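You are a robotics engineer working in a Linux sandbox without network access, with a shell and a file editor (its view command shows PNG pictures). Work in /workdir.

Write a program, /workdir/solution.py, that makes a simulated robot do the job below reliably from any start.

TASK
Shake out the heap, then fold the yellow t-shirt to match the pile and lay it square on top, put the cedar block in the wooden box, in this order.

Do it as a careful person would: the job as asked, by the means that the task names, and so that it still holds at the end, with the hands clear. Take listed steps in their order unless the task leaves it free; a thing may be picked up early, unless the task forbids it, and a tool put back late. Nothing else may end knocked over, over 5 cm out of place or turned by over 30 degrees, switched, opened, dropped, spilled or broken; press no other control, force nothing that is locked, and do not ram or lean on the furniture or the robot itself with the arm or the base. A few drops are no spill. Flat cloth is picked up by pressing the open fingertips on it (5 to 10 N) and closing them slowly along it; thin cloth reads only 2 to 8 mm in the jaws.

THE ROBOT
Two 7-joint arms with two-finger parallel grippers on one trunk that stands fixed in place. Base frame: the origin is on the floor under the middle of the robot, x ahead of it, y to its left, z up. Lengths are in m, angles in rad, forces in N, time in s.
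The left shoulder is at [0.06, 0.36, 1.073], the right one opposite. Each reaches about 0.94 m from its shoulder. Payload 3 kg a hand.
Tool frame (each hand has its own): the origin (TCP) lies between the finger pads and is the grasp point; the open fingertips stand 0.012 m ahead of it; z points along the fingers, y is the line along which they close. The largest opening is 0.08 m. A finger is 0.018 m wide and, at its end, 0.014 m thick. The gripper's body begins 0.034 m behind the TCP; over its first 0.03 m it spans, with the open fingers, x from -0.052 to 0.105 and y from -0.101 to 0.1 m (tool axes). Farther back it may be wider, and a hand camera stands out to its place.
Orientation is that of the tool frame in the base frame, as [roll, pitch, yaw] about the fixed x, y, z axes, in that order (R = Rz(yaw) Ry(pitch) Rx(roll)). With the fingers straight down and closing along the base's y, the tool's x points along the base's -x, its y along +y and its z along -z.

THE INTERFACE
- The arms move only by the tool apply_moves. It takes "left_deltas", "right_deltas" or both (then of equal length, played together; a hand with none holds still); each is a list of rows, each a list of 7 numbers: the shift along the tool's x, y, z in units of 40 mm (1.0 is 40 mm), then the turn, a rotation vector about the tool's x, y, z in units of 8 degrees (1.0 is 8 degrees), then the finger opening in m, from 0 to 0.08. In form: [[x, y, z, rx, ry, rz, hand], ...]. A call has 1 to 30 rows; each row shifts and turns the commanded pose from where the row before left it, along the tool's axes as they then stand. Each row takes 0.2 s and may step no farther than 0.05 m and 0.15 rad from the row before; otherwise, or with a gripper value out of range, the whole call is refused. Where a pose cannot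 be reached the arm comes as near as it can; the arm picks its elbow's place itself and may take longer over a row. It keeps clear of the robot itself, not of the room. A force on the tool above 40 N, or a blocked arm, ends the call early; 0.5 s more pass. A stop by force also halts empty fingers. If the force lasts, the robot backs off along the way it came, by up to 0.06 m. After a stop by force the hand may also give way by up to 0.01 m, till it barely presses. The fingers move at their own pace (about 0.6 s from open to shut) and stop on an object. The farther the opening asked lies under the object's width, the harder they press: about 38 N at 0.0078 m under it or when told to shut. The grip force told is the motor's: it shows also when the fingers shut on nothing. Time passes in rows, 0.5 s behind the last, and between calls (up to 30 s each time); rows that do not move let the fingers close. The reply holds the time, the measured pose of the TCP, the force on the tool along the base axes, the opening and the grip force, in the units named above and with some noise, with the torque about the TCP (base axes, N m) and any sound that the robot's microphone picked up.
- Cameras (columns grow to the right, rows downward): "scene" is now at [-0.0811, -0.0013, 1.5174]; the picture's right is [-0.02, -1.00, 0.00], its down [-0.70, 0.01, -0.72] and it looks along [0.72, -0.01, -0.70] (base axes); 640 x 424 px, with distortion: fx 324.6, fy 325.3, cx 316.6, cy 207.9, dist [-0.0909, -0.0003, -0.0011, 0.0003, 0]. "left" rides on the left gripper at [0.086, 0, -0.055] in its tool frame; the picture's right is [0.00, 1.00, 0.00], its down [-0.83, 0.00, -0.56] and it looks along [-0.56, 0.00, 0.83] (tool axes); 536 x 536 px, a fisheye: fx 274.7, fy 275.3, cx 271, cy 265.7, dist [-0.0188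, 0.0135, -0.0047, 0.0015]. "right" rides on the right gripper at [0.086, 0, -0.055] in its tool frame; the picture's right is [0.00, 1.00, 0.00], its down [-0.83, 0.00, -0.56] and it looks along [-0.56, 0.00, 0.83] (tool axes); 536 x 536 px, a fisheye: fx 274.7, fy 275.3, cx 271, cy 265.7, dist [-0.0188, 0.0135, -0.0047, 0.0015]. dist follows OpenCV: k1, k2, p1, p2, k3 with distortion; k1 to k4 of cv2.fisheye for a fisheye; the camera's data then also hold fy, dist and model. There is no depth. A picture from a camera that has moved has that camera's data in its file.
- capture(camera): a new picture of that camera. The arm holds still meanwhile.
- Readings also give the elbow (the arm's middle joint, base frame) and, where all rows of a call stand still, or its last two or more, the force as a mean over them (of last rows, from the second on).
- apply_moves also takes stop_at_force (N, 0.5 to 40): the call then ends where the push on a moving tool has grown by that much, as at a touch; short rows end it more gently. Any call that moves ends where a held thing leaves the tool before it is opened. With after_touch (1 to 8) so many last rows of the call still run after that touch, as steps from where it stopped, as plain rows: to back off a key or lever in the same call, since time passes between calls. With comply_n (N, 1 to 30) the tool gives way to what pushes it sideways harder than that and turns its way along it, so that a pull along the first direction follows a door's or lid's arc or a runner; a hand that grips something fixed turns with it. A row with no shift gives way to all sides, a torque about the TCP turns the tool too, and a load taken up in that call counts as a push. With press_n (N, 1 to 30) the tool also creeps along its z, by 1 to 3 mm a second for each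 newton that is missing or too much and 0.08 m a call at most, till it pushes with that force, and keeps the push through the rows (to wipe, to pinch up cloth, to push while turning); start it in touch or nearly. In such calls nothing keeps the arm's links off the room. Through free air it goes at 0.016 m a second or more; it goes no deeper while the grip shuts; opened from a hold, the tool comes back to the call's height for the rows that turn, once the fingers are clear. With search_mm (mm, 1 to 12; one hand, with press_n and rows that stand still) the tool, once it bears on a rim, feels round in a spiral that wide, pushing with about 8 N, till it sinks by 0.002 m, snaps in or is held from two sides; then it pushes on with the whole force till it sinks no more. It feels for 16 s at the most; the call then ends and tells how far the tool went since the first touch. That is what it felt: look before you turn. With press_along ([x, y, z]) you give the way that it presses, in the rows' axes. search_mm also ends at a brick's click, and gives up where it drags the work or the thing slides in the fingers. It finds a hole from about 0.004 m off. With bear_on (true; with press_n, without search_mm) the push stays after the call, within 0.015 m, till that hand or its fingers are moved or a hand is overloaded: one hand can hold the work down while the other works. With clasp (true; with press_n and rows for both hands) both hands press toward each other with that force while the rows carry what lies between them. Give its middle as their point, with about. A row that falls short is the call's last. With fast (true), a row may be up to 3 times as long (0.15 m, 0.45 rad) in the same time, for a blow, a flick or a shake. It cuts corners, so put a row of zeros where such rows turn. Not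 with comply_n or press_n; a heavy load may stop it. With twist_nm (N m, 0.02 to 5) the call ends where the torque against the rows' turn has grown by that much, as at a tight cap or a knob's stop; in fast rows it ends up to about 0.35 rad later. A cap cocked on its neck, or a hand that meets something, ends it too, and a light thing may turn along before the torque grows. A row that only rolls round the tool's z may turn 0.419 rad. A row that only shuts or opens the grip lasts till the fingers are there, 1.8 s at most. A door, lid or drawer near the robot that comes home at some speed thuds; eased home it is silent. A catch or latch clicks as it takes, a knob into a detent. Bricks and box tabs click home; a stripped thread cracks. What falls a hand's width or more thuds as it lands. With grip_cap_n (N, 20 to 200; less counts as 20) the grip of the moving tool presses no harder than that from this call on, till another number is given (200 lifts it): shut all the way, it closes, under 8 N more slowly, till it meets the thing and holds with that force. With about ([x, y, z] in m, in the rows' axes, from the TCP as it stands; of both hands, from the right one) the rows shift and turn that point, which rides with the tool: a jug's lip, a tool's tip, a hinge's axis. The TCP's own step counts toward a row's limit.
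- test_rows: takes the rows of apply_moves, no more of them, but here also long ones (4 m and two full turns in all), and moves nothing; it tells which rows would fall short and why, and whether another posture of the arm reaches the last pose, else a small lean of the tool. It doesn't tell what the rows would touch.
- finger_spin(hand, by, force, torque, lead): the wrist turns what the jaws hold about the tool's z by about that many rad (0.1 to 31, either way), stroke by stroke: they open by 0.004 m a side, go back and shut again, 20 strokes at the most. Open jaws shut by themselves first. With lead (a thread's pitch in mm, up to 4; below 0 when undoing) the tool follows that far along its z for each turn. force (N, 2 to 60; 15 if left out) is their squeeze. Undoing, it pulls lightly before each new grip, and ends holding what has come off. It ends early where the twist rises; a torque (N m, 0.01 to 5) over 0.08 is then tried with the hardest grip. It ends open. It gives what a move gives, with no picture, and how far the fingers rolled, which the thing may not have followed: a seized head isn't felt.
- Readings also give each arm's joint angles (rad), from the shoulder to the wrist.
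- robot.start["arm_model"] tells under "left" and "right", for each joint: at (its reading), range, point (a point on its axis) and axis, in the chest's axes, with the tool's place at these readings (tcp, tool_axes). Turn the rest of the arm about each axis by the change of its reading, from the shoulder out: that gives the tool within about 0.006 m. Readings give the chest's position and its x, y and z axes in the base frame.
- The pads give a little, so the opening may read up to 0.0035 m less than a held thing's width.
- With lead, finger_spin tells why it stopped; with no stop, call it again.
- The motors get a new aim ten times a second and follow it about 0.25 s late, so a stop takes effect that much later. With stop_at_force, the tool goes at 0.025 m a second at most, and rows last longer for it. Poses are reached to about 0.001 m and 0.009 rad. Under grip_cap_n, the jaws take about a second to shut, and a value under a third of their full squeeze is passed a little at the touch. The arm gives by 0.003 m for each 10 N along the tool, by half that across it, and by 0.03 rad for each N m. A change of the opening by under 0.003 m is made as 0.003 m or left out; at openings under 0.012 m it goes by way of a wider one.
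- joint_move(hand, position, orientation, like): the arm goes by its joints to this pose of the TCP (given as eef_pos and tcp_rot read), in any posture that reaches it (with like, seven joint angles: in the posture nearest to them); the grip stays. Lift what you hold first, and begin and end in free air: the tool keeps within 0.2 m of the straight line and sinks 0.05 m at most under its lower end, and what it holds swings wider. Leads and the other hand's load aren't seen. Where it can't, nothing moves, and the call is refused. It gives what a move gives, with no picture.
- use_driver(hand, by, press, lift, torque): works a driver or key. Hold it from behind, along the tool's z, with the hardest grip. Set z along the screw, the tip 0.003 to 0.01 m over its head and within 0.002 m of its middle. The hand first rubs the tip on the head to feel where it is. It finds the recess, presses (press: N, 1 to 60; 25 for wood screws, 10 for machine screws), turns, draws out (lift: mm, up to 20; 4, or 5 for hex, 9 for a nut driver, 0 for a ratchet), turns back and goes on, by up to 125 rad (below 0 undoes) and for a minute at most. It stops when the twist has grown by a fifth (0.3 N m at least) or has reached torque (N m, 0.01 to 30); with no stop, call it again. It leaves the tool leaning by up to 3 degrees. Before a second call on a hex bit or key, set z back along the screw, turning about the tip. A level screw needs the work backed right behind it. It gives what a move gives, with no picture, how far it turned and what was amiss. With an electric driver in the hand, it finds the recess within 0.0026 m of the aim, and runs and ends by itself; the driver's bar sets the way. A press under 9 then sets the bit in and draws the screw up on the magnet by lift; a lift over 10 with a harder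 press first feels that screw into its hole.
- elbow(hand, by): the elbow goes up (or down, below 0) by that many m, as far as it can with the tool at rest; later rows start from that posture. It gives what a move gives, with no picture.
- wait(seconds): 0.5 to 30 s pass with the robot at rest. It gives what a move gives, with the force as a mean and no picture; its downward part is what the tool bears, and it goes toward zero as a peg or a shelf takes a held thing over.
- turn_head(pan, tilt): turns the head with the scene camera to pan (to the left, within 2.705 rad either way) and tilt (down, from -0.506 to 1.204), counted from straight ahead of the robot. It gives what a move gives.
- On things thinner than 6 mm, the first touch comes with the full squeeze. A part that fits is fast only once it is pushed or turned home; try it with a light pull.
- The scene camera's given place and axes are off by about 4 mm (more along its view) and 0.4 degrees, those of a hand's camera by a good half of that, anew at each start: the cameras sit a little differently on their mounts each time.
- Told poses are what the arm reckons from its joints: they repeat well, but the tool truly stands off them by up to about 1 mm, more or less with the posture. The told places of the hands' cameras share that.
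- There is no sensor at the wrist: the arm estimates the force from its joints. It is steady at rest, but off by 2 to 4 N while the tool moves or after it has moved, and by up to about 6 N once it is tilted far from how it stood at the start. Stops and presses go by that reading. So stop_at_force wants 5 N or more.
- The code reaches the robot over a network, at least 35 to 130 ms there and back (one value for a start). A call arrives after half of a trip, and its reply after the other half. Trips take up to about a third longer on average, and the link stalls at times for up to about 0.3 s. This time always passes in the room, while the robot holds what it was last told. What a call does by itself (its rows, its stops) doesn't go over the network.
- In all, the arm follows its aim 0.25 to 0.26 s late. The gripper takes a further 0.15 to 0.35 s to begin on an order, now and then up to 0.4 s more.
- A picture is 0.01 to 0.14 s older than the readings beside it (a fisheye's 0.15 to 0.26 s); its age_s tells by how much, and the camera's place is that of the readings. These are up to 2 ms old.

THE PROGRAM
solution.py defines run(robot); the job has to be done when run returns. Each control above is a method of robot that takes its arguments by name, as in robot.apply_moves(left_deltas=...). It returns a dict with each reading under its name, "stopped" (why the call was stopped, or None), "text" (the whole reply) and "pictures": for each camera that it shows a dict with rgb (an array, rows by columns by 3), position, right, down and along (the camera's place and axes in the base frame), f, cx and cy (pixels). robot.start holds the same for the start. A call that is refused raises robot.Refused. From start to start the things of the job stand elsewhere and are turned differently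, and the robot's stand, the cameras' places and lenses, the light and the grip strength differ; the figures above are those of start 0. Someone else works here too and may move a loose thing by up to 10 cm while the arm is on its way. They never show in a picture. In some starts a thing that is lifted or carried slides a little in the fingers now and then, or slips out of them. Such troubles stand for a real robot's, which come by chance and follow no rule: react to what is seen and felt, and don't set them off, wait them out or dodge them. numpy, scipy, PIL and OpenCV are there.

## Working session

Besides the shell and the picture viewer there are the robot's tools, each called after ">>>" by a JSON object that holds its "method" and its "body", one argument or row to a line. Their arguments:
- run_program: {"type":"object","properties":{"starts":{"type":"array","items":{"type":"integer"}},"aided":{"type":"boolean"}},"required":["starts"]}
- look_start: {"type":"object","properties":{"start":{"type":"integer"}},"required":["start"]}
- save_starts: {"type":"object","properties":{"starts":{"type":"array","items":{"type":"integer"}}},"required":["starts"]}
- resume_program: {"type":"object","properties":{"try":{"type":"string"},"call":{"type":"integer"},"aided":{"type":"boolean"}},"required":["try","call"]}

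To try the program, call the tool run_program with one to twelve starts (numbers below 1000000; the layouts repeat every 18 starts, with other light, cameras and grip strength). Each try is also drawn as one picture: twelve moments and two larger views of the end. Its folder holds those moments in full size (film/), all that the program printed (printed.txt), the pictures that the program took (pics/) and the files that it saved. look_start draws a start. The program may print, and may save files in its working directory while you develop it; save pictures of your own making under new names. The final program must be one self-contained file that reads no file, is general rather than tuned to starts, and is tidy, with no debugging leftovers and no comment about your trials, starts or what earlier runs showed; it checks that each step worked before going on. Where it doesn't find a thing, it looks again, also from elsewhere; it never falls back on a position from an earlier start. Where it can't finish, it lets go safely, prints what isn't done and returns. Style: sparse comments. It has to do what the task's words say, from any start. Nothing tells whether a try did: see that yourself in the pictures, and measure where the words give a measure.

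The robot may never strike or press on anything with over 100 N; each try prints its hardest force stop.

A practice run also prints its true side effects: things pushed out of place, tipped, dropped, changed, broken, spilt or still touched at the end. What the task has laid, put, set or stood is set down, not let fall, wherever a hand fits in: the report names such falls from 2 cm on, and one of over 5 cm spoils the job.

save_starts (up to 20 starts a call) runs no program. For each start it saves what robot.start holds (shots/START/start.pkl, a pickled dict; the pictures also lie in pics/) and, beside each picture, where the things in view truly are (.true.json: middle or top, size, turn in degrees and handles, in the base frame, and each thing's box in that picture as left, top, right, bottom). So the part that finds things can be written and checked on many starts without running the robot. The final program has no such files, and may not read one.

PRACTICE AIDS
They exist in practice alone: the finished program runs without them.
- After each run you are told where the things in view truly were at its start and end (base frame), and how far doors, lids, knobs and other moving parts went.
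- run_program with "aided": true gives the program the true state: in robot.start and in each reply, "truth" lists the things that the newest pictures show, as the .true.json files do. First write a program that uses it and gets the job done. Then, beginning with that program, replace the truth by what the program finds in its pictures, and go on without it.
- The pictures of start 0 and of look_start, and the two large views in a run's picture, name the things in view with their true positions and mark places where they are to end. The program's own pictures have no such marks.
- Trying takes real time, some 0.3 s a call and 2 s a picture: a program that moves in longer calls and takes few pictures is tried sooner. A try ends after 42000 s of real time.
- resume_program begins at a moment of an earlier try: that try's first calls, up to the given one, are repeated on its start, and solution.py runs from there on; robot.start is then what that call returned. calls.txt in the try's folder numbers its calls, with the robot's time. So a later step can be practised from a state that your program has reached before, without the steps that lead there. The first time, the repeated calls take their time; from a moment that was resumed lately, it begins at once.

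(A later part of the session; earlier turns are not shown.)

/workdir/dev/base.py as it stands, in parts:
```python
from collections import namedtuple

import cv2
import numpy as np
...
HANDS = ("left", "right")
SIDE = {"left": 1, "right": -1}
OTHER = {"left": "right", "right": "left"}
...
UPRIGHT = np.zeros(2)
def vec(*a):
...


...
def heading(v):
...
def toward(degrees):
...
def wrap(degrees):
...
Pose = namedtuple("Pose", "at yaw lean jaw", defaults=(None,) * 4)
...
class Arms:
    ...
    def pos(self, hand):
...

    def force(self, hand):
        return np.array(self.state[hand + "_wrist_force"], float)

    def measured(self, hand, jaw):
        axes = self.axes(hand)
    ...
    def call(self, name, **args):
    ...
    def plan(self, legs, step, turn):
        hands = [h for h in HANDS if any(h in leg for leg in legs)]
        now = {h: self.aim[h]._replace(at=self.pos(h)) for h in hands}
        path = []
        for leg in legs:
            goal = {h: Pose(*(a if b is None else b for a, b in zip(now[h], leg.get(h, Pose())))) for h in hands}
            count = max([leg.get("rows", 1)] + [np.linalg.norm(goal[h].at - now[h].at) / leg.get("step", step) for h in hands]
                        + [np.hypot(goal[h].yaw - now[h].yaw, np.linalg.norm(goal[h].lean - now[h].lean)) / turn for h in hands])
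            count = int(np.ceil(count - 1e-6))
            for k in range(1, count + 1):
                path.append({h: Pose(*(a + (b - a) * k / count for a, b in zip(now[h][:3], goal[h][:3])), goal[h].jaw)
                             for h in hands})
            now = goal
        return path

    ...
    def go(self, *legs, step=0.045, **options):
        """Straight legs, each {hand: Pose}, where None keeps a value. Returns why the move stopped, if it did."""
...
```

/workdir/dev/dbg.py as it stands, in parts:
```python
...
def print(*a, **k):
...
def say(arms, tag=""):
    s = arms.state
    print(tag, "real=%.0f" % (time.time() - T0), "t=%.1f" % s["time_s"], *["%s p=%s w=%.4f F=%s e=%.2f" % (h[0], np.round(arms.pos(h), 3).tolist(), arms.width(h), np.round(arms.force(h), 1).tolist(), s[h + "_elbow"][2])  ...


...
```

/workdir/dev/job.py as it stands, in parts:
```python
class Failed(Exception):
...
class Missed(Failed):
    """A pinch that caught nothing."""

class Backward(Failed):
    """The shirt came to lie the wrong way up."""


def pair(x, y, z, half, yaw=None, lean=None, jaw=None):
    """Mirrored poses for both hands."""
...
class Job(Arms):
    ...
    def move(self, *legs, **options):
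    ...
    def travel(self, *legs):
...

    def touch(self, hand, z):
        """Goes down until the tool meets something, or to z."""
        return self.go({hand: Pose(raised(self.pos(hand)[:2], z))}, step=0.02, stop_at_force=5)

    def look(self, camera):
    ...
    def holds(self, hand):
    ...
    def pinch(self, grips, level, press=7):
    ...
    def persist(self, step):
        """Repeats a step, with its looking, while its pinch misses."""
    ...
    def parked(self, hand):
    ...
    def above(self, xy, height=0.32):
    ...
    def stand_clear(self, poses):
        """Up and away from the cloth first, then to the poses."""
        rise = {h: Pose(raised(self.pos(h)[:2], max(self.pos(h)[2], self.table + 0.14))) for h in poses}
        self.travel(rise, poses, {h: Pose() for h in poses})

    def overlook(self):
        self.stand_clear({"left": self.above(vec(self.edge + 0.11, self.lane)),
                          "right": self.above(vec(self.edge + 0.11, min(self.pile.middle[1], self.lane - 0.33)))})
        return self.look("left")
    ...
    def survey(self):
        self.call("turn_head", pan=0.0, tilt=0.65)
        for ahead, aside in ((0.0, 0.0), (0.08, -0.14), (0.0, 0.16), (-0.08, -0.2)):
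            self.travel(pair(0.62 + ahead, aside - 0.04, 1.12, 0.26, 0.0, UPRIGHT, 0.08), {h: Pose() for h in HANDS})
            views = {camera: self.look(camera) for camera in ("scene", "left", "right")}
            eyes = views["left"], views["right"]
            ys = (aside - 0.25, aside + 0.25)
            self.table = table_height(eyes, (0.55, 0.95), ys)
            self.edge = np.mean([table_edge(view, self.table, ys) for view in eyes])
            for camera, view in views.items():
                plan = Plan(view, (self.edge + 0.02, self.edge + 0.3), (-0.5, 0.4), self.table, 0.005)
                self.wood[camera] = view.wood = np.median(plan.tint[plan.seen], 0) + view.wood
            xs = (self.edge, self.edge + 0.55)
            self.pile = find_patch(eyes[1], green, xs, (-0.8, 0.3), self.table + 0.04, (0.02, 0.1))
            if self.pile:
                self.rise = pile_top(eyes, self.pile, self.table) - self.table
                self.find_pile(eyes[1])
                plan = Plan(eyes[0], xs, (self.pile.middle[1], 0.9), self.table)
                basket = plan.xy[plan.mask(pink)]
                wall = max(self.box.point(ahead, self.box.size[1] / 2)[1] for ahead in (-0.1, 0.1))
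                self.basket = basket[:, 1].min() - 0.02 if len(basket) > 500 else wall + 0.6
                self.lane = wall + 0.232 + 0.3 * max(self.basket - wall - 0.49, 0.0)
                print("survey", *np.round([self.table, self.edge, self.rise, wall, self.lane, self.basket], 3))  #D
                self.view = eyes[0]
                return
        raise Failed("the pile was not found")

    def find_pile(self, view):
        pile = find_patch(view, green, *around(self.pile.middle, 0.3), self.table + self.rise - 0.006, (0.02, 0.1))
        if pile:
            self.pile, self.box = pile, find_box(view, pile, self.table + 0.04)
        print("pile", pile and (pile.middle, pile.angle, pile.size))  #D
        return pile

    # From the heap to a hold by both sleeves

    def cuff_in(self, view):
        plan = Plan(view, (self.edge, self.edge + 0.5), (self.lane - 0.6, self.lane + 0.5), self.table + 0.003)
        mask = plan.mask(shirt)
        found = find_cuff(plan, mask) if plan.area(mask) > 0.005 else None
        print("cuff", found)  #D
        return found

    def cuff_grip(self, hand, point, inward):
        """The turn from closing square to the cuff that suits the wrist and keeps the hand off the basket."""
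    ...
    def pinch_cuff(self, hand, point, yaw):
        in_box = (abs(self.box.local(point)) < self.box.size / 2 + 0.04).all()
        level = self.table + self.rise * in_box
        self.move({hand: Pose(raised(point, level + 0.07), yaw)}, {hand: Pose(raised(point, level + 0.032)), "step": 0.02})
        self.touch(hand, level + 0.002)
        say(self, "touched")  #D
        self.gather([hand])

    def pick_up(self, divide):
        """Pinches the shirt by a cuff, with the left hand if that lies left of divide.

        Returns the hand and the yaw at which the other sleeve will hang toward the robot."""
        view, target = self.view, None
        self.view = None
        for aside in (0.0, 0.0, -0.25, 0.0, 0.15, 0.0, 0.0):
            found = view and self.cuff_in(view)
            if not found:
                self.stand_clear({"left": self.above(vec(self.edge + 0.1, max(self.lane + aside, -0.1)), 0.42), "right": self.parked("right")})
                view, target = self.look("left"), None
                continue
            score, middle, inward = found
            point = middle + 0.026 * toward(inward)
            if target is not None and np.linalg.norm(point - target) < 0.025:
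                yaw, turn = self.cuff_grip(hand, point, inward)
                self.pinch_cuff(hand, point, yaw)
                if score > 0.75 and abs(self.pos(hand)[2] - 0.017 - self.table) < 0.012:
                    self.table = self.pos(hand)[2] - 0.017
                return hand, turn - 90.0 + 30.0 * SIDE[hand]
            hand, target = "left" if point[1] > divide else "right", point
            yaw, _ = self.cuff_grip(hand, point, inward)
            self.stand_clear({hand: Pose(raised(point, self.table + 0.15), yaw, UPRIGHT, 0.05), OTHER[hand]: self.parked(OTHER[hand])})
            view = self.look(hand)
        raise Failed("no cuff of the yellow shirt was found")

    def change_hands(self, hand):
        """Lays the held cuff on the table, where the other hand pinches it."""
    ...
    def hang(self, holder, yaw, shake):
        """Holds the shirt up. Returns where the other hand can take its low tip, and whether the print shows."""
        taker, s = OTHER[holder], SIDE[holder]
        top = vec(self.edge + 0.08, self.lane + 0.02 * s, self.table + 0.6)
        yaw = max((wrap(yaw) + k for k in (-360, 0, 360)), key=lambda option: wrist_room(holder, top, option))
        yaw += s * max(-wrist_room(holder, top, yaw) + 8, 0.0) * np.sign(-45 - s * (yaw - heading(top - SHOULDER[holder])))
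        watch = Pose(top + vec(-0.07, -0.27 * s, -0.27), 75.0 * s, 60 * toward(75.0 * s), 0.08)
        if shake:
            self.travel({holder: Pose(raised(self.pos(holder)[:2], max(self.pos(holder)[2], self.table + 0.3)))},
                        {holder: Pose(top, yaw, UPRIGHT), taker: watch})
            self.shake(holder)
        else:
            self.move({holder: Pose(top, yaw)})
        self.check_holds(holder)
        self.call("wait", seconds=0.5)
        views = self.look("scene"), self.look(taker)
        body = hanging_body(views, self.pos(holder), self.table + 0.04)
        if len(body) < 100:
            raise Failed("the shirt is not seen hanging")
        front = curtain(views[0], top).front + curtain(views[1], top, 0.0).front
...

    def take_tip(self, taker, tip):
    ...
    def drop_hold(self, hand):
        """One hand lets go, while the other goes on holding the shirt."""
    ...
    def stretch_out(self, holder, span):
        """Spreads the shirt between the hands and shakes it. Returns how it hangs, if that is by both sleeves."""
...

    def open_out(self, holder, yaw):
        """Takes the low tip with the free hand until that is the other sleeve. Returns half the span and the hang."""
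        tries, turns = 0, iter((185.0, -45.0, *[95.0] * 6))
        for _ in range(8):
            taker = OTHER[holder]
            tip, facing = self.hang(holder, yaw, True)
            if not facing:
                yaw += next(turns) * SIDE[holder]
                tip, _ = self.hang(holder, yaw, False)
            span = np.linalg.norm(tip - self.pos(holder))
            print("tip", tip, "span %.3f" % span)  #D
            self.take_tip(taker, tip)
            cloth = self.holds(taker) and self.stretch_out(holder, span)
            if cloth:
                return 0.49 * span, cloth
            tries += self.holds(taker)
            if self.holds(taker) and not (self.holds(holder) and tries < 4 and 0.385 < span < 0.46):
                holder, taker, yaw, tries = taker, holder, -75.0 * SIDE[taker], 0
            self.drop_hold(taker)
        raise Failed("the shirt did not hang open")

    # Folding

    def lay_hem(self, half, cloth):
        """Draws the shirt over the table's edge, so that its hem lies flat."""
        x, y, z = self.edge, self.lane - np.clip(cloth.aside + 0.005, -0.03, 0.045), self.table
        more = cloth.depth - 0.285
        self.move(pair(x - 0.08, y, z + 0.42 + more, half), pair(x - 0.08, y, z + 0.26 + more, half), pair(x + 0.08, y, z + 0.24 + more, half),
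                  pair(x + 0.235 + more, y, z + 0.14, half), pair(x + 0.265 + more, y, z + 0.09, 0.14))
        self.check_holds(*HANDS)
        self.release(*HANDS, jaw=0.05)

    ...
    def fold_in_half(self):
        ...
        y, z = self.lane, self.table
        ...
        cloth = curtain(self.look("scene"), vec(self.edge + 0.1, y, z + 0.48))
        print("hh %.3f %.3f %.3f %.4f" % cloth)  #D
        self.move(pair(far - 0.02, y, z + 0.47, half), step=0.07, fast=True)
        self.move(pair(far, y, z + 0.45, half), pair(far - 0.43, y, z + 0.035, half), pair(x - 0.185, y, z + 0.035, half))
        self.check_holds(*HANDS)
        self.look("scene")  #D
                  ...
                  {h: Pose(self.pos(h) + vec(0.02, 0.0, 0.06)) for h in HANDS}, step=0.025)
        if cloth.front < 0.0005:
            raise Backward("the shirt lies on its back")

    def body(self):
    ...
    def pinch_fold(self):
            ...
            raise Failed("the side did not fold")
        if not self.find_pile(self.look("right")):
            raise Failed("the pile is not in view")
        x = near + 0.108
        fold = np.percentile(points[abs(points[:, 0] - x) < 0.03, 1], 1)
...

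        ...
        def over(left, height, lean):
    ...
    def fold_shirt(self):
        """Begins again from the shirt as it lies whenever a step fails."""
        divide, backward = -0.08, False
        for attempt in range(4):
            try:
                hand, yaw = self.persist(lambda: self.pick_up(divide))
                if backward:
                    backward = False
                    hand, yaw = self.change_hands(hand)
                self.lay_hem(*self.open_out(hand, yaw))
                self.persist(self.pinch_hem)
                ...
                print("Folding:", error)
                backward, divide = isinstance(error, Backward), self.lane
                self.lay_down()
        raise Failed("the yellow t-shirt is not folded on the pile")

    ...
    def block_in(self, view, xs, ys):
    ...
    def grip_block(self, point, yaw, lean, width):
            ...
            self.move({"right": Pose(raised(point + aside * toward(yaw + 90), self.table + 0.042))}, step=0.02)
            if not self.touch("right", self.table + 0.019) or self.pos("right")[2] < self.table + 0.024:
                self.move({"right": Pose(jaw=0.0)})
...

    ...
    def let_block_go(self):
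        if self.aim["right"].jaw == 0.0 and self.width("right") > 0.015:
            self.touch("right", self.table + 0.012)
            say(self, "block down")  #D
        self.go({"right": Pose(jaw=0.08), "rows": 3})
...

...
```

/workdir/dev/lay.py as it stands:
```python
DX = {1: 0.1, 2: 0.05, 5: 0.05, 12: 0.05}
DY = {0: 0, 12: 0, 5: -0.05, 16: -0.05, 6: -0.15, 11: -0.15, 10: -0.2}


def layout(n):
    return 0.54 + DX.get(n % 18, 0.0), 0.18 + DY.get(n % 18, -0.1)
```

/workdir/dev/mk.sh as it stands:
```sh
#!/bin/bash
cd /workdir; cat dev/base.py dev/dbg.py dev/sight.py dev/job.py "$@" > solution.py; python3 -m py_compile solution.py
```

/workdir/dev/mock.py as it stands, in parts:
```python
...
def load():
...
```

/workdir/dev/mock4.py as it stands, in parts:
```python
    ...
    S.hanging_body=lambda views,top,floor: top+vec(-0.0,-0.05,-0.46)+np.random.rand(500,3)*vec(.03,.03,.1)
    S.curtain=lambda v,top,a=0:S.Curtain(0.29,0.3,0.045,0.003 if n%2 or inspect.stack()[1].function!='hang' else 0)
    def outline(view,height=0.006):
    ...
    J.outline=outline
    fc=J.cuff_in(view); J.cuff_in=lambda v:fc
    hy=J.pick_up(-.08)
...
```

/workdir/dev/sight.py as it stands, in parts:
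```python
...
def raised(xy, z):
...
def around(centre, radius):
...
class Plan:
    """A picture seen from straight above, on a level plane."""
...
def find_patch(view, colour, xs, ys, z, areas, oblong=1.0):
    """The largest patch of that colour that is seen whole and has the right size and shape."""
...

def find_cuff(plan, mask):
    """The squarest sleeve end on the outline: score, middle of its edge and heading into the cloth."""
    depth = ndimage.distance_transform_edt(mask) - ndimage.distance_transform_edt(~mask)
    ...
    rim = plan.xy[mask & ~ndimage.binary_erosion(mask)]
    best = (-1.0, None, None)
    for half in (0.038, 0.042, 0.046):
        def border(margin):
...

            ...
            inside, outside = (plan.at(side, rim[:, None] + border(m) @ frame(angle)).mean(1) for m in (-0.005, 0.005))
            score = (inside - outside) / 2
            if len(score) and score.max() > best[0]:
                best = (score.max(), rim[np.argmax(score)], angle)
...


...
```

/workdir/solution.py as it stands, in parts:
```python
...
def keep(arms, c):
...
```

View /workdir/pics/a.png

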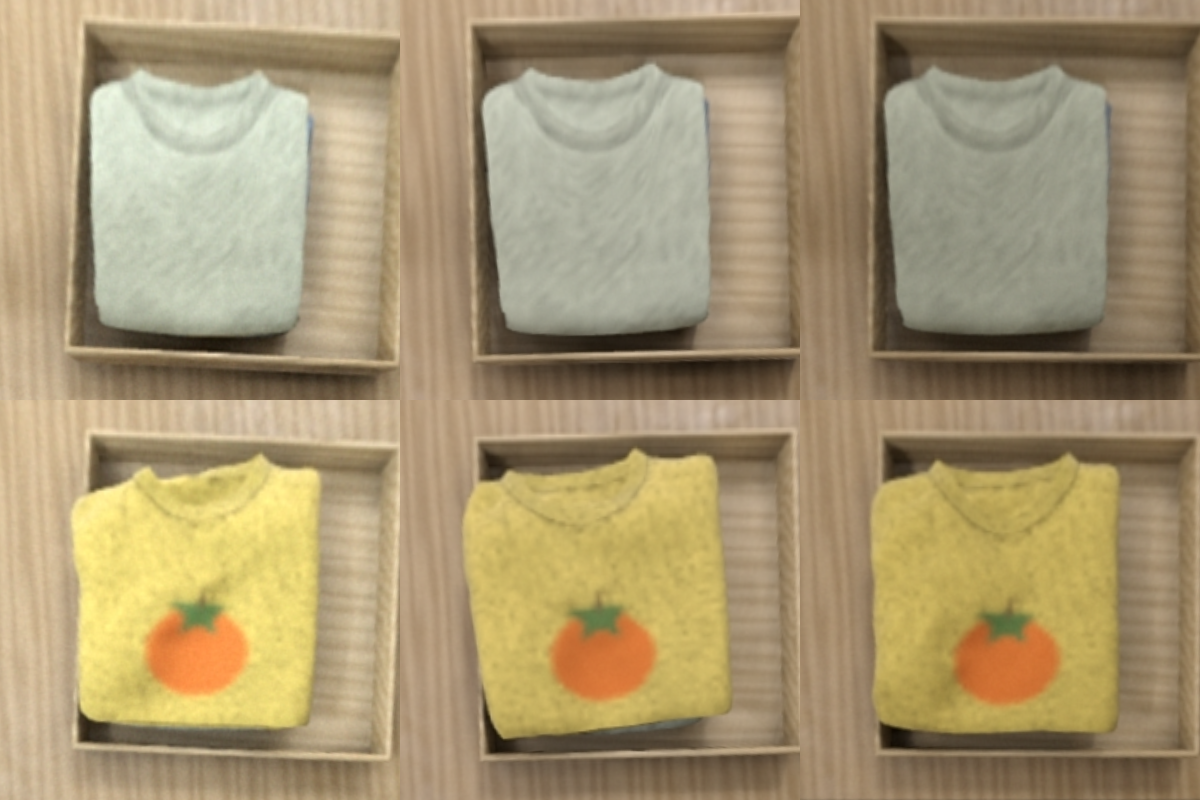

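```bash
cd /workdir; cp dev/job.py dev/job_024.py; cp dev/sight.py dev/sight_024.py; python3 - <<'E'
import re
def sub(path, old, new):
    s = open(path).read(); assert s.count(old) == 1, (s.count(old), old); open(path, 'w').write(s.replace(old, new))
J, S, B = 'dev/job.py', 'dev/sight.py', 'dev/base.py'

sub(S, '''def find_cuff(plan, mask):
    """The squarest''', '''def find_cuff(plan, mask, bias):
    """The squarest''')
sub(S, "    best = (-1.0, None, None)\n", "    best, extra = (-np.inf, None, None), bias(rim)\n")
sub(S, "score = (inside - outside) / 2\n            if len(score) and score.max() > best[0]:", "score = (inside - outside) / 2 + extra\n            if score.max() > best[0]:")

sub(J, '''class Backward(Failed):
    """The shirt came to lie the wrong way up."""


''', '')
sub(J, '''    def touch(self, hand, z):
        """Goes down until the tool meets something, or to z."""
        return self.go({hand: Pose(raised(self.pos(hand)[:2], z))}, step=0.02, stop_at_force=5)
''', '''    def touch(self, hand, z, step=0.02):
        """Goes down until the tool meets something, or to z."""
        return self.go({hand: Pose(raised(self.pos(hand)[:2], z))}, step=step, stop_at_force=5)

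    def unwind(self, hand):
        """Repeated reaching winds the shoulder toward its stop. Turns it back, with the tool ending where it is."""
        if abs(self.state[hand + "_joint angles"][0]) > 1.1:
            with suppress(self.robot.Refused):
                self.call("joint_move", hand=hand, position=list(self.state[hand + "_eef_pos"]),
                          orientation=list(self.state[hand + "_tcp_rot"]), like=list(self.robot.start[hand + "_joint angles"]))
            say(self, "unwound " + hand)  #D
''')
sub(J, '''        self.travel(rise, poses, {h: Pose() for h in poses})
''', '''        self.travel(rise, poses, {h: Pose() for h in poses})
        for hand in poses:
            if self.pos(hand)[2] > self.table + 0.3:
                self.unwind(hand)
''')
sub(B, "from collections import namedtuple\n", "from collections import namedtuple\nfrom contextlib import suppress\n")

sub(J, '''    def cuff_in(self, view):
        plan =''', '''    def cuff_in(self, view, expected, trust):
        """The best cuff in view, favouring one at the expected place and avoiding one at the basket."""
        def bias(points):
            return trust * (np.linalg.norm(points - expected, axis=1) < 0.04) - 0.2 * (points[:, 1] > self.basket - 0.035)

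        plan =''')
sub(J, "found = find_cuff(plan, mask) if", "found = find_cuff(plan, mask, bias) if")
sub(J, '''        self.move({hand: Pose(raised(point, level + 0.07), yaw)}, {hand: Pose(raised(point, level + 0.032)), "step": 0.02})
        self.touch(hand, level + 0.002)
        say(self, "touched")  #D
''', '''        self.move({hand: Pose(raised(point, level + 0.105), yaw)})
        self.touch(hand, level + 0.002)
        say(self, "touched")  #D
        if self.pos(hand)[2] > level + 0.045:
            raise Missed("something is in the way of the hand")
''')
sub(J, '''        view, target = self.view, None
        self.view = None
        for aside in (0.0, 0.0, -0.25, 0.0, 0.15, 0.0, 0.0):
            found = view and self.cuff_in(view)
            if not found:
                self.stand_clear({"left": self.above(vec(self.edge + 0.1, max(self.lane + aside, -0.1)), 0.42), "right": self.parked("right")})
                view, target = self.look("left"), None
                continue
            score, middle, inward = found
            point = middle + 0.026 * toward(inward)
            if target is not None and np.linalg.norm(point - target) < 0.025:
''', '''        view, self.view = self.view, None
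        target, looks = vec(0.0, 0.0), 0
        for aside in (0.0, 0.0, -0.25, 0.0, 0.15, 0.0, 0.0, 0.0):
            found = view and self.cuff_in(view, target, 0.05 * max(looks - 1, 0))
            if not found:
                spot = vec(self.edge + 0.1, max(self.lane + aside, -0.1))
                self.stand_clear({"left": self.above(spot, 0.42), "right": self.parked("right")})
                view, looks = self.look("left"), 0
                continue
            score, middle, inward = found
            point = middle + 0.026 * toward(inward)
            if looks and np.linalg.norm(point - target) < 0.025:
''')
sub(J, '''            hand, target = "left" if point[1] > divide else "right", point
            yaw, _ = self.cuff_grip(hand, point, inward)
            self.stand_clear({hand: Pose(raised(point, self.table + 0.15), yaw, UPRIGHT, 0.05), OTHER[hand]: self.parked(OTHER[hand])})
''', '''            hand, target, looks = "left" if point[1] > divide else "right", point, looks + 1
            yaw, _ = self.cuff_grip(hand, point, inward)
            self.stand_clear({hand: Pose(raised(point, self.table + 0.15), yaw, UPRIGHT, 0.05),
                              OTHER[hand]: self.parked(OTHER[hand])})
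''')
sub(J, '''                        {holder: Pose(top, yaw, UPRIGHT), taker: watch})
''', '''                        {holder: Pose(top, yaw, UPRIGHT), taker: watch})
            self.unwind(taker)
''')
old = open(J).read(); a = old.index("    def open_out("); b = old.index("    # Folding\n")
sub(J, old[a:b], '''    def open_out(self, holder, yaw):
        """Takes the low tip with the free hand until that is the other sleeve and the print faces away.

        Returns half the span and the hang."""
        retries, missed, turns = 3, False, chain((185.0, -45.0), repeat(95.0))
        for _ in range(10):
            taker = OTHER[holder]
            tip, facing = self.hang(holder, yaw, True)
            if not facing and not missed:
                yaw += next(turns) * SIDE[holder]
                tip, _ = self.hang(holder, yaw, False)
            reach = tip - self.pos(holder)
            span = np.linalg.norm(reach)
            print("tip", tip, "span %.3f" % span)  #D
            self.take_tip(taker, tip)
            missed = not self.holds(taker)
            cloth = not missed and self.stretch_out(holder, span)
            if cloth and cloth.front < 0.0015:
                return 0.49 * span, cloth
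            if missed and np.linalg.norm(reach[:2]) > 0.05:
                yaw += wrap(-165.0 * SIDE[holder] - heading(reach))
            elif not cloth and self.holds(taker):
                retries -= 1
                if not (self.holds(holder) and retries >= 0 and 0.385 < span < 0.46):
                    holder, taker, yaw, retries = taker, holder, -75.0 * SIDE[taker], 0
            self.drop_hold(taker)
            if cloth:
                (holder, yaw), retries = self.change_hands(holder), 3
        raise Failed("the shirt did not hang open")

''')
sub(B, "from contextlib import suppress\n", "from contextlib import suppress\nfrom itertools import chain, repeat\n")
sub(J, '''        print("hh %.3f %.3f %.3f %.4f" % cloth)  #D
''', '''        print("hh %.3f %.3f %.3f %.4f" % cloth)  #D
        if cloth.front < 0.0005:
            raise Failed("the shirt hangs the wrong way round")
''')
sub(J, '''        if cloth.front < 0.0005:
            raise Backward("the shirt lies on its back")
''', '')
sub(J, '''        divide, backward = -0.08, False
        for attempt in range(4):
            try:
                hand, yaw = self.persist(lambda: self.pick_up(divide))
                if backward:
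                    backward = False
                    hand, yaw = self.change_hands(hand)
''', '''        for divide in (-0.08, *[self.lane] * 4):
            try:
                hand, yaw = self.persist(lambda: self.pick_up(divide))
''')
sub(J, "                backward, divide = isinstance(error, Backward), self.lane\n", "")
sub(J, '''            self.touch("right", self.table + 0.012)
''', '''            self.touch("right", self.table + 0.012, 0.003)
''')
sub(J, 'if not self.touch("right", self.table + 0.019) or', 'if not self.touch("right", self.table + 0.019, 0.003) or')
E
grep -n "def open_out" -A32 dev/job.py | head -5; grep -h "^touched" runs/024_*/log.txt | python3 -c "
import sys,re
z=[]
for l in sys.stdin:
    ps=[eval(x) for x in re.findall(r'p=(\[[^]]*\])',l)]
    z.append(min(p[2] for p in ps))
print(sorted(z))"
```

```text
265:    def open_out(self, holder, yaw):
266-        """Takes the low tip with the free hand until that is the other sleeve and the print faces away.
267-
268-        Returns half the span and the hang."""
269-        retries, missed, turns = 3, False, chain((185.0, -45.0), repeat(95.0))
[0.745, 0.747, 0.747, 0.748, 0.748, 0.749, 0.749, 0.749, 0.749, 0.749, 0.749, 0.749, 0.75, 0.75, 0.75, 0.751, 0.751, 0.751, 0.752, 0.752, 0.753, 0.753, 0.753, 0.754, 0.754, 0.755, 0.755, 0.755, 0.758, 0.782, 0.793, 0.798, 0.798, 0.799, 0.799]
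```

```bash
cd /workdir; python3 - <<'E'
def sub(path, old, new):
    s = open(path).read(); assert s.count(old) == 1, (s.count(old), old); open(path, 'w').write(s.replace(old, new))
J, S, B = 'dev/job.py', 'dev/sight.py', 'dev/base.py'
sub(J, "retries, missed, turns = 3, False,", "retries, aimed, turns = 3, False,")
sub(J, "if not facing and not missed:", "if not facing and not aimed:")
sub(J, '''            missed = not self.holds(taker)
            cloth = not missed and self.stretch_out(holder, span)
''', '''            aimed = not self.holds(taker) and np.linalg.norm(reach[:2]) > 0.05
            cloth = self.holds(taker) and self.stretch_out(holder, span)
''')
sub(J, "            if missed and np.linalg.norm(reach[:2]) > 0.05:\n", "            if aimed:\n")
sub(J, '''                self.find_pile(eyes[1])
                plan = Plan(eyes[0], xs, (self.pile.middle[1], 0.9), self.table)
''', '''            if self.pile and self.find_pile(eyes[1]):
                plan = Plan(eyes[0], xs, (self.pile.middle[1], 0.9), self.table)
''')
sub(J, '''        if not self.find_pile(self.look("right")):
            raise Failed("the pile is not in view")
''', '''        self.check_pile()
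''')
sub(J, '''    # From the heap to a hold''', '''    def check_pile(self):
        for ahead, aside in ((-0.05, 0.0), (-0.08, -0.12), (0.0, 0.0)):
            if self.find_pile(self.look("right")):
                return
            self.stand_clear({"right": self.above(self.pile.middle + vec(ahead, aside), 0.4)})
        raise Failed("the pile is not in view")

    # From the heap to a hold''')
sub(B, '''    def force(self, hand):
        return np.array(self.state[hand + "_wrist_force"], float)

''', '')
sub('dev/dbg.py', 'np.round(arms.force(h), 1)', 'np.round(s[h + "_wrist_force"], 1)')
sub('dev/mock4.py', "fc=J.cuff_in(view); J.cuff_in=lambda v:fc", "fc=J.cuff_in(view,vec(0,0),0); J.cuff_in=lambda *v:fc")
sub('dev/mock4.py', "0.003 if n%2 or inspect.stack()[1].function!='hang' else 0)", "0.003 if inspect.stack()[1].function!='stretch_out' and (n%2 or inspect.stack()[1].function!='hang') else 0)")
E
cat > dev/final.sh <<'E'
#!/bin/bash
cd /workdir; python3 - <<'P'
import re
s = "\n\n\n".join(open("dev/%s.py" % n).read().strip("\n") for n in ("base", "sight", "job")) + "\n"
s = "".join(l for l in s.splitlines(True) if not l.rstrip().endswith("#D"))
open("solution.py", "w").write(s)
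P
python3 -m py_compile solution.py; python3 -m pyflakes solution.py 2>/dev/null; wc -l solution.py; awk 'length>128 {print FILENAME": "FNR": "length}' solution.py
E
chmod +x dev/final.sh; dev/final.sh; awk 'length>128' solution.py; grep -n "joint" dev/mock.py | head
```

```text
983 solution.py
solution.py: 150: 129
solution.py: 673: 129
solution.py: 726: 143
solution.py: 741: 139
solution.py: 813: 144
solution.py: 815: 151
solution.py: 823: 131
solution.py: 856: 129
solution.py: 876: 141
solution.py: 905: 139
                        + [np.hypot(goal[h].yaw - now[h].yaw, np.linalg.norm(goal[h].lean - now[h].lean)) / turn for h in hands])
        self.move({taker: Pose(tip - 0.12 * way, yaw, 60 * toward(yaw), 0.064)}, {taker: Pose(tip + 0.015 * way), "step": 0.035})
        self.move(pair(x - 0.08, y, z + 0.42 + more, half), pair(x - 0.08, y, z + 0.26 + more, half), pair(x + 0.08, y, z + 0.24 + more, half),
        self.pinch({h: Pose(corners[h] + vec(0.014, -0.019 * SIDE[h]) @ axes, -90.0 * SIDE[h], UPRIGHT, 0.045) for h in HANDS}, self.table)
        self.move({"right": Pose(start + 0.05 * UP)}, over(pile.local(start[:2])[1] - 0.06, 0.07, 14), over(0.0, 0.1, 14), over(-0.2, 0.12, 14))
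        self.move(over(-0.163, 0.148, 8), over(-0.108, 0.16, 0), over(-0.033, 0.14, -10), over(0.027, 0.095, -22), over(0.072, 0.035, -38), step=0.035)
        patch = find_patch(self.look("right"), shirt, *around(self.pile.middle, 0.35), self.table + self.rise + 0.012, (0.01, 0.2))
            self.move({"right": Pose(self.pos("right") + raised(1.5 * shift @ self.pile.axes, 0.0), self.pile.angle)}, step=0.01)
            legs = [pair(self.edge + x, self.lane, self.table + z, half, yaw, UPRIGHT) for x, z in ((0.1, 0.5), (0.26, 0.36), (0.07, 0.035))]
            block = self.block_in(self.look("right"), (self.edge, self.edge + 0.5), (self.box.middle[1] - 0.55, self.box.middle[1] + 0.45))
1:"""Kinematic stand-in: checks rows, reach and joint limits. usage: mock.py start..."""
```

```bash
cd /workdir; python3 - <<'E'
def sub(path, old, new):
    s = open(path).read(); assert s.count(old) == 1, (s.count(old), old); open(path, 'w').write(s.replace(old, new))
J, S, B = 'dev/job.py', 'dev/sight.py', 'dev/base.py'
sub(B, '''            count = max([leg.get("rows", 1)] + [np.linalg.norm(goal[h].at - now[h].at) / leg.get("step", step) for h in hands]
                        + [np.hypot(goal[h].yaw - now[h].yaw, np.linalg.norm(goal[h].lean - now[h].lean)) / turn for h in hands])
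            count = int(np.ceil(count - 1e-6))
''', '''            shift = max(np.linalg.norm(goal[h].at - now[h].at) for h in hands)
            angle = max(np.hypot(goal[h].yaw - now[h].yaw, np.linalg.norm(goal[h].lean - now[h].lean)) for h in hands)
            count = int(np.ceil(max(leg.get("rows", 1), shift / leg.get("step", step), angle / turn) - 1e-6))
''')
sub(J, '''0.064)}, {taker: Pose(tip + 0.015 * way), "step": 0.035})''', '''0.064)},
                  {taker: Pose(tip + 0.015 * way), "step": 0.035})''')
sub(J, '''z + 0.26 + more, half), pair(x + 0.08, y, z + 0.24 + more, half),
                  pair(x + 0.235 + more, y, z + 0.14, half), pair(x + 0.265''', '''z + 0.26 + more, half),
                  pair(x + 0.08, y, z + 0.24 + more, half), pair(x + 0.235 + more, y, z + 0.14, half),
                  pair(x + 0.265''')
sub(J, '''        self.pinch({h: Pose(corners[h] + vec(0.014, -0.019 * SIDE[h]) @ axes, -90.0 * SIDE[h], UPRIGHT, 0.045) for h in HANDS}, self.table)
''', '''        grips = {h: Pose(corners[h] + vec(0.014, -0.019 * SIDE[h]) @ axes, -90.0 * SIDE[h], UPRIGHT, 0.045) for h in HANDS}
        self.pinch(grips, self.table)
''')
sub(J, '''0.07, 14), over(0.0, 0.1, 14), over(-0.2, 0.12, 14))''', '''0.07, 14),
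                  over(0.0, 0.1, 14), over(-0.2, 0.12, 14))''')
sub(J, '''over(-0.033, 0.14, -10), over(0.027''', '''over(-0.033, 0.14, -10),
                  over(0.027''')
sub(J, '''        patch = find_patch(self.look("right"), shirt, *around(self.pile.middle, 0.35), self.table + self.rise + 0.012, (0.01, 0.2))
''', '''        level = self.table + self.rise + 0.012
        patch = find_patch(self.look("right"), shirt, *around(self.pile.middle, 0.35), level, (0.01, 0.2))
''')
sub(J, '''            self.move({"right": Pose(self.pos("right") + raised(1.5 * shift @ self.pile.axes, 0.0), self.pile.angle)}, step=0.01)
''', '''            goal = self.pos("right") + raised(1.5 * shift @ self.pile.axes, 0.0)
            self.move({"right": Pose(goal, self.pile.angle)}, step=0.01)
''')
sub(J, '''half, yaw, UPRIGHT) for x, z in ((0.1''', '''half, yaw, UPRIGHT)
                    for x, z in ((0.1''')
sub(J, '''            block = self.block_in(self.look("right"), (self.edge, self.edge + 0.5), (self.box.middle[1] - 0.55, self.box.middle[1] + 0.45))
''', '''            block = self.block_in(self.look("right"), (self.edge, self.edge + 0.5), self.box.middle[1] + vec(-0.55, 0.45))
''')
E
dev/final.sh; sed -n 1,60p dev/mock.py
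```

```text
991 solution.py
"""Kinematic stand-in: checks rows, reach and joint limits. usage: mock.py start..."""
import sys, os, pickle, json, numpy as np, importlib.util, builtins
sys.path.insert(0, '/workdir/dev')
from scipy.spatial.transform import Rotation as Rot
from ik import ik, fk, M
H = ("left", "right")
def seg(p, q, r, s):
    t = np.linspace(0, 1, 8)[:, None]
    return np.linalg.norm((p + (q - p) * t)[:, None] - (r + (s - r) * t)[None], axis=2).min()
class Robot:
    class Refused(Exception): pass
    def __init__(s, n, script):
        s.start = pickle.load(open(f'/workdir/shots/{n%18}/start.pkl', 'rb'))
        s.things = json.load(open(f'/workdir/shots/{n%18}/pics/000_scene.true.json'))['things']
        s.start['truth'] = s.things
        s.p = {h: np.array(s.start[h + '_eef_pos']) for h in H}
        s.R = {h: Rot.from_euler('xyz', s.start[h + '_tcp_rot']).as_matrix() for h in H}
        s.q = {h: np.array(M[h]['at']) for h in H}; s.w = {h: .08 for h in H}; s.t = 0; s.script = script; s.n = 0
    def reply(s):
        d = dict(time_s=s.t, stopped=None, text='', pictures={})
        for h in H:
            d.update({h + '_eef_pos': s.p[h].tolist(), h + '_tcp_rot': Rot.from_matrix(s.R[h]).as_euler('xyz').tolist(), h + '_gripper_width': max(s.w[h], .004), h + '_wrist_force': [0, 0, 0], h + '_elbow': [0, 0, 1.3]})
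        return d
    def apply_moves(s, left_deltas=None, right_deltas=None, fast=False, **o):
        rows = {h: r for h, r in zip(H, (left_deltas, right_deltas)) if r}
        n = len(next(iter(rows.values()))); assert 1 <= n <= 30; s.n += 1
        k = 3 if fast else 1; worst = {}; near = 9
        for i in range(n):
            for h, r in rows.items():
                r = np.array(r[i]); assert np.linalg.norm(r[:3]) * .04 <= .05 * k and np.radians(np.linalg.norm(r[3:6]) * 8) <= .15 * k and 0 <= r[6] <= .08
                s.p[h] = s.p[h] + s.R[h] @ r[:3] * .04; s.R[h] = s.R[h] @ Rot.from_rotvec(np.radians(r[3:6] * 8)).as_matrix(); s.w[h] = r[6]
                if i % 3 == 2 or i == n - 1:
                    s.q[h], e, a = ik(h, s.p[h], s.R[h], s.q[h])
                    if e > .002 or a > .02: worst[h] = (round(e, 3), round(a, 2), s.p[h].round(3), s.q[h].round(2))
            if i % 3 == 2 or i == n - 1:
                c = {}
                for h in H:
                    P, A, pts = fk(h, s.q[h], True); b = P - .075 * A[:, 2]
                    c[h] = [(pts[3], pts[5], .06), (pts[5], P - .23 * A[:, 2], .055), (P - .23 * A[:, 2], b, .045), (b - .075 * A[:, 1], b + .075 * A[:, 1], .035), (b, b + .085 * A[:, 0], .025)]
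                near = min(near, min(seg(a[0], a[1], b[0], b[1]) - a[2] - b[2] for a in c['left'] for b in c['right']))
        s.t += .2 * n + .5
        if worst or near < .03: builtins.print('  call', s.n, 'line', [f.lineno for f in __import__('traceback').extract_stack()[-5:-3]], worst, 'gap %.3f' % near)
        return s.reply()
    def capture(s, camera):
        return dict(pictures={camera: s.start['pictures'][camera]}, truth=s.script(s), stopped=None, time_s=s.t)
    def wait(s, seconds): s.t += seconds; return s.reply()
    def turn_head(s, pan, tilt): return s.reply()
def load():
    spec = importlib.util.spec_from_file_location('solution', '/workdir/solution.py'); m = importlib.util.module_from_spec(spec); spec.loader.exec_module(m); return m
if __name__ == '__main__':
    S = load()
    for n in map(int, sys.argv[1:]):
        d = f'/tmp/mock/000_start{n}'; os.makedirs(d, exist_ok=True); os.chdir(d); open('log.txt', 'w').close()
        e, yc = S.layout(n); flips = []
        def script(r):
            import traceback
            tag = [f for f in __import__('inspect').stack() if f.function == 'shot'][0].frame.f_locals['tag']
            z = .732
            if tag.startswith('1hang'):
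                P = max(r.p.values(), key=lambda p: p[2]); oc = [P + [.04, .02, -.45], P + [0, 0, -.3], P, P + [0, -.05, -.44]]; neck = P
```

```bash
cd /workdir; sed -i "s/h + '_elbow': \[0, 0, 1.3\]})/h + '_elbow': [0, 0, 1.3], h + '_joint angles': s.q[h].tolist()})/; s/    def turn_head(s, pan, tilt): return s.reply()/    def turn_head(s, pan, tilt): return s.reply()\n    def joint_move(s, hand, position, orientation, like): builtins.print('  unwind', hand, s.q[hand].round(1)); s.q[hand] = ik(hand, s.p[hand], s.R[hand], np.array(like))[0]; return s.reply()/" dev/mock.py; dev/mk.sh; for n in 0 1 2 10; do (timeout 500 python3 dev/mock4.py $n > /tmp/m$n.txt 2>&1 &) ; done; sleep 100; tail -n 12 /tmp/m0.txt /tmp/m1.txt /tmp/m2.txt /tmp/m10.txt | cut -c1-200; dev/final.sh
```

```text
==> /tmp/m0.txt <==
start 0
  HIT ['move', 'pat_flat', 'square_up'] {('right', 'pile'): np.float64(-0.009)}
  HIT ['move', 'pat_flat', 'square_up'] {('right', 'pile'): np.float64(-0.009)}
  block moved 0.05
  HIT ['touch', 'let_block_go', 'stow_block'] {('right', 'pile'): np.float64(-0.018), ('right', 'rim'): np.float64(0.0), ('right', 'table'): np.float64(-0.0)}
  HIT ['let_block_go', 'stow_block', '<module>'] {('right', 'pile'): np.float64(-0.013)}
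  time 126 calls 65 0.727 0.54 0.049 -0.07 0.169 0.443

==> /tmp/m1.txt <==
start 1
  HIT ['move', 'pat_flat', 'square_up'] {('right', 'pile'): np.float64(-0.011)}
  HIT ['move', 'pat_flat', 'square_up'] {('right', 'pile'): np.float64(-0.014)}
  block moved 0.016
  block moved 0.05
  HIT ['touch', 'let_block_go', 'stow_block'] {('right', 'rim'): np.float64(0.0), ('right', 'table'): np.float64(-0.0)}
  time 134 calls 74 0.729 0.64 0.047 -0.174 0.067 0.347

==> /tmp/m2.txt <==
start 2
  HIT ['move', 'pat_flat', 'square_up'] {('right', 'pile'): np.float64(-0.011)}
  HIT ['move', 'pat_flat', 'square_up'] {('right', 'pile'): np.float64(-0.012)}
  block moved 0.05
  HIT ['touch', 'let_block_go', 'stow_block'] {('right', 'rim'): np.float64(0.0), ('right', 'table'): np.float64(-0.0)}
  time 128 calls 65 0.731 0.595 0.047 -0.173 0.062 0.328

==> /tmp/m10.txt <==
start 10
  HIT ['move', 'fold_in_half', '<module>'] {('left', 'basket'): np.float64(-0.021)}
  HIT ['move', 'release', 'fold_in_half'] {('left', 'basket'): np.float64(-0.021)}
  HIT ['move', 'fold_in_half', '<module>'] {('left', 'basket'): np.float64(-0.006)}
  HIT ['move', 'press_on', 'square_up'] {('right', 'pile'): np.float64(-0.0)}
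  HIT ['move', 'square_up', '<module>'] {('right', 'pile'): np.float64(-0.0)}
  HIT ['move', 'press_on', 'pat_flat'] {('right', 'pile'): np.float64(-0.0)}
  HIT ['move', 'pat_flat', 'square_up'] {('right', 'pile'): np.float64(-0.013)}
  HIT ['move', 'pat_flat', 'square_up'] {('right', 'pile'): np.float64(-0.015)}
  block moved 0.05
  HIT ['touch', 'let_block_go', 'stow_block'] {('right', 'rim'): np.float64(0.0), ('right', 'table'): np.float64(-0.0)}
  time 125 calls 65 0.734 0.538 0.045 -0.261 -0.029 0.214
991 solution.py
```

```bash
cd /workdir; python3 - <<'E'
import json,glob,numpy as np
for n in range(18):
    t={}
    for f in glob.glob(f'/workdir/shots/{n}/pics/*.true.json'):
        for k in json.load(open(f))['things']:
            if 'centre' in k: t[k['name']]=k
    def corners(k):
        a=np.radians(k['yaw']); R=np.array([[np.cos(a),np.sin(a)],[-np.sin(a),np.cos(a)]])
        return np.array(k['centre'][:2])+np.array([(x,y) for x in(-.5,.5) for y in(-.5,.5)])*k['size'][:2]@R
    b=corners(t['pink basket']); b=b[np.argsort(b[:,1])[:2]]; x=corners(t['wooden box']); x=x[np.argsort(-x[:,1])[:2]]
    print(n, np.round(b,3).tolist(), np.round(x,3).tolist(), 'gap %.3f'%(b[0,1]-x[0,1]))
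E
grep "^survey\|^hem\|^pinched" runs/024_start64/log.txt runs/019_start28/log.txt | cut -c1-200
```

```text
0 [[0.643, 0.422], [0.944, 0.497]] [[0.59, -0.066], [0.869, -0.085]] gap 0.488
runs/024_start64/log.txt:survey 0.725 0.539 0.043 -0.268 -0.036 0.215
runs/024_start64/log.txt:pinched real=510 t=18.8 l p=[0.637, 0.007, 0.747] w=0.0044 F=[1.2, 1.7, 7.2] e=1.21 r p=[0.519, -0.366, 1.066] w=0.0801 F=[-2.3, 1.6, -0.3] e=1.40 stop= None
runs/024_start64/log.txt:hem {'left': array([0.609, 0.12 ]), 'right': array([ 0.599, -0.188])} 0.30816229490318925
runs/024_start64/log.txt:pinched real=1337 t=53.9 l p=[0.624, 0.103, 0.744] w=0.0036 F=[0.4, 1.0, 5.9] e=1.25 r p=[0.615, -0.168, 0.745] w=0.0034 F=[-0.3, 1.4, 4.4] e=1.26 stop= None
runs/024_start64/log.txt:pinched real=2585 t=101.4 l p=[0.518, 0.294, 1.071] w=0.0796 F=[0.6, 0.4, 0.4] e=1.40 r p=[0.614, -0.096, 0.751] w=0.0065 F=[0.2, 3.4, 6.9] e=1.24 stop= None
runs/024_start64/log.txt:hem {'left': array([0.607, 0.128]), 'right': array([ 0.571, -0.174])} 0.30413812651491123
runs/024_start64/log.txt:pinched real=6111 t=228.5 l p=[0.621, 0.108, 0.744] w=0.0075 F=[0.4, -0.4, 7.1] e=1.25 r p=[0.588, -0.155, 0.745] w=0.0031 F=[1.1, 0.4, 7.0] e=1.24 stop= None
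runs/024_start64/log.txt:pinched real=6759 t=252.7 l p=[0.519, 0.294, 1.075] w=0.0796 F=[-1.1, -0.2, -0.1] e=1.39 r p=[0.742, -0.212, 0.748] w=0.0036 F=[-0.9, 2.0, 6.3] e=1.13 stop= None
runs/024_start64/log.txt:pinched real=7089 t=269.7 l p=[0.52, 0.295, 1.073] w=0.0796 F=[-0.1, -0.7, -0.9] e=1.39 r p=[0.758, -0.094, 0.748] w=0.0086 F=[-2.3, 2.3, 9.4] e=1.12 stop= None
runs/019_start28/log.txt:survey 0.726 0.537 0.047 -0.262 -0.03 0.22
runs/019_start28/log.txt:pinched real=649 t=18.5 l p=[0.638, 0.013, 0.747] w=0.0032 F=[-0.2, 1.6, 7.1] e=1.22 r p=[0.517, -0.36, 1.066] w=0.0800 F=[2.5, 1.0, -2.2] e=1.40 stop= None
runs/019_start28/log.txt:hem {'left': array([0.589, 0.152]), 'right': array([ 0.573, -0.156])} 0.30841530441922005
runs/019_start28/log.txt:pinched real=1676 t=51.0 l p=[0.603, 0.132, 0.745] w=0.0032 F=[0.5, 0.7, 6.1] e=1.27 r p=[0.59, -0.137, 0.745] w=0.0034 F=[1.0, 0.2, 7.9] e=1.27 stop= None
runs/019_start28/log.txt:pinched real=3309 t=80.5 l p=[0.517, 0.299, 1.071] w=0.0800 F=[-0.3, 0.5, 0.7] e=1.40 r p=[0.74, -0.18, 0.746] w=0.0068 F=[0.1, 0.2, 8.7] e=1.17 stop= None
runs/019_start28/log.txt:pinched real=4078 t=95.0 l p=[0.518, 0.299, 1.071] w=0.0800 F=[-0.3, 1.1, 0.8] e=1.39 r p=[0.76, -0.084, 0.751] w=0.0083 F=[-0.9, 0.7, 8.6] e=1.14 stop= NoneTraceback (most recent call last):
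  File "<stdin>", line 10, in <module>
KeyError: 'pink basket'
```

```bash
cd /workdir; python3 - <<'E'
import json,glob,numpy as np
for n in range(18):
    t={}
    for f in glob.glob(f'/workdir/shots/{n}/pics/*.true.json'):
        for k in json.load(open(f))['things']:
            if 'centre' in k: t[k['name']]=k
    def corners(k):
        a=np.radians(k['yaw']); R=np.array([[np.cos(a),np.sin(a)],[-np.sin(a),np.cos(a)]])
        return np.array(k['centre'][:2])+np.array([(x,y) for x in(-.5,.5) for y in(-.5,.5)])*k['size'][:2]@R
    if 'pink basket' not in t: print(n,list(t)); continue
    b=corners(t['pink basket']); b=b[np.argsort(b[:,1])[:2]]; x=corners(t['wooden box']); x=x[np.argsort(-x[:,1])[:2]]
    print(n, np.round(b,3).tolist(), np.round(x,3).tolist(), 'gap %.3f'%(b[0,1]-x[0,1]))
E
```

```text
0 [[0.643, 0.422], [0.944, 0.497]] [[0.59, -0.066], [0.869, -0.085]] gap 0.488
1 ['yellow t-shirt', 'cedar block', 'folded green t-shirt', 'folded blue t-shirt', 'wooden box']
2 ['yellow t-shirt', 'cedar block', 'folded green t-shirt', 'folded blue t-shirt', 'wooden box']
3 ['yellow t-shirt', 'cedar block', 'folded green t-shirt', 'wooden box', 'folded blue t-shirt']
4 ['yellow t-shirt', 'cedar block', 'folded green t-shirt', 'wooden box', 'folded blue t-shirt']
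5 ['yellow t-shirt', 'cedar block', 'folded green t-shirt', 'wooden box', 'folded blue t-shirt']
6 ['yellow t-shirt', 'cedar block', 'folded green t-shirt']
7 [[0.589, 0.334], [0.897, 0.372]] [[0.868, -0.154], [0.589, -0.179]] gap 0.488
8 [[0.638, 0.315], [0.94, 0.385]] [[0.854, -0.162], [0.575, -0.177]] gap 0.477
9 [[0.888, 0.336], [0.581, 0.385]] [[0.633, -0.167], [0.913, -0.177]] gap 0.503
10 ['yellow t-shirt', 'cedar block', 'folded green t-shirt', 'folded blue t-shirt', 'wooden box']
11 ['yellow t-shirt', 'cedar block', 'folded green t-shirt', 'folded blue t-shirt', 'wooden box']
12 ['yellow t-shirt', 'cedar block', 'folded green t-shirt', 'wooden box', 'folded blue t-shirt']
13 [[0.585, 0.333], [0.894, 0.349]] [[0.876, -0.159], [0.597, -0.178]] gap 0.492
14 [[0.908, 0.338], [0.598, 0.348]] [[0.617, -0.165], [0.897, -0.175]] gap 0.503
15 ['yellow t-shirt', 'cedar block', 'folded green t-shirt', 'wooden box', 'folded blue t-shirt']
16 ['yellow t-shirt', 'cedar block', 'folded green t-shirt', 'folded blue t-shirt', 'wooden box']
17 ['yellow t-shirt', 'cedar block', 'folded green t-shirt', 'wooden box', 'folded blue t-shirt']
```

```bash
cd /workdir; dev/final.sh; grep -c "#D\|say(\|keep(" solution.py; cp solution.py dev/final_027.py
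```

```text
991 solution.py
0
```

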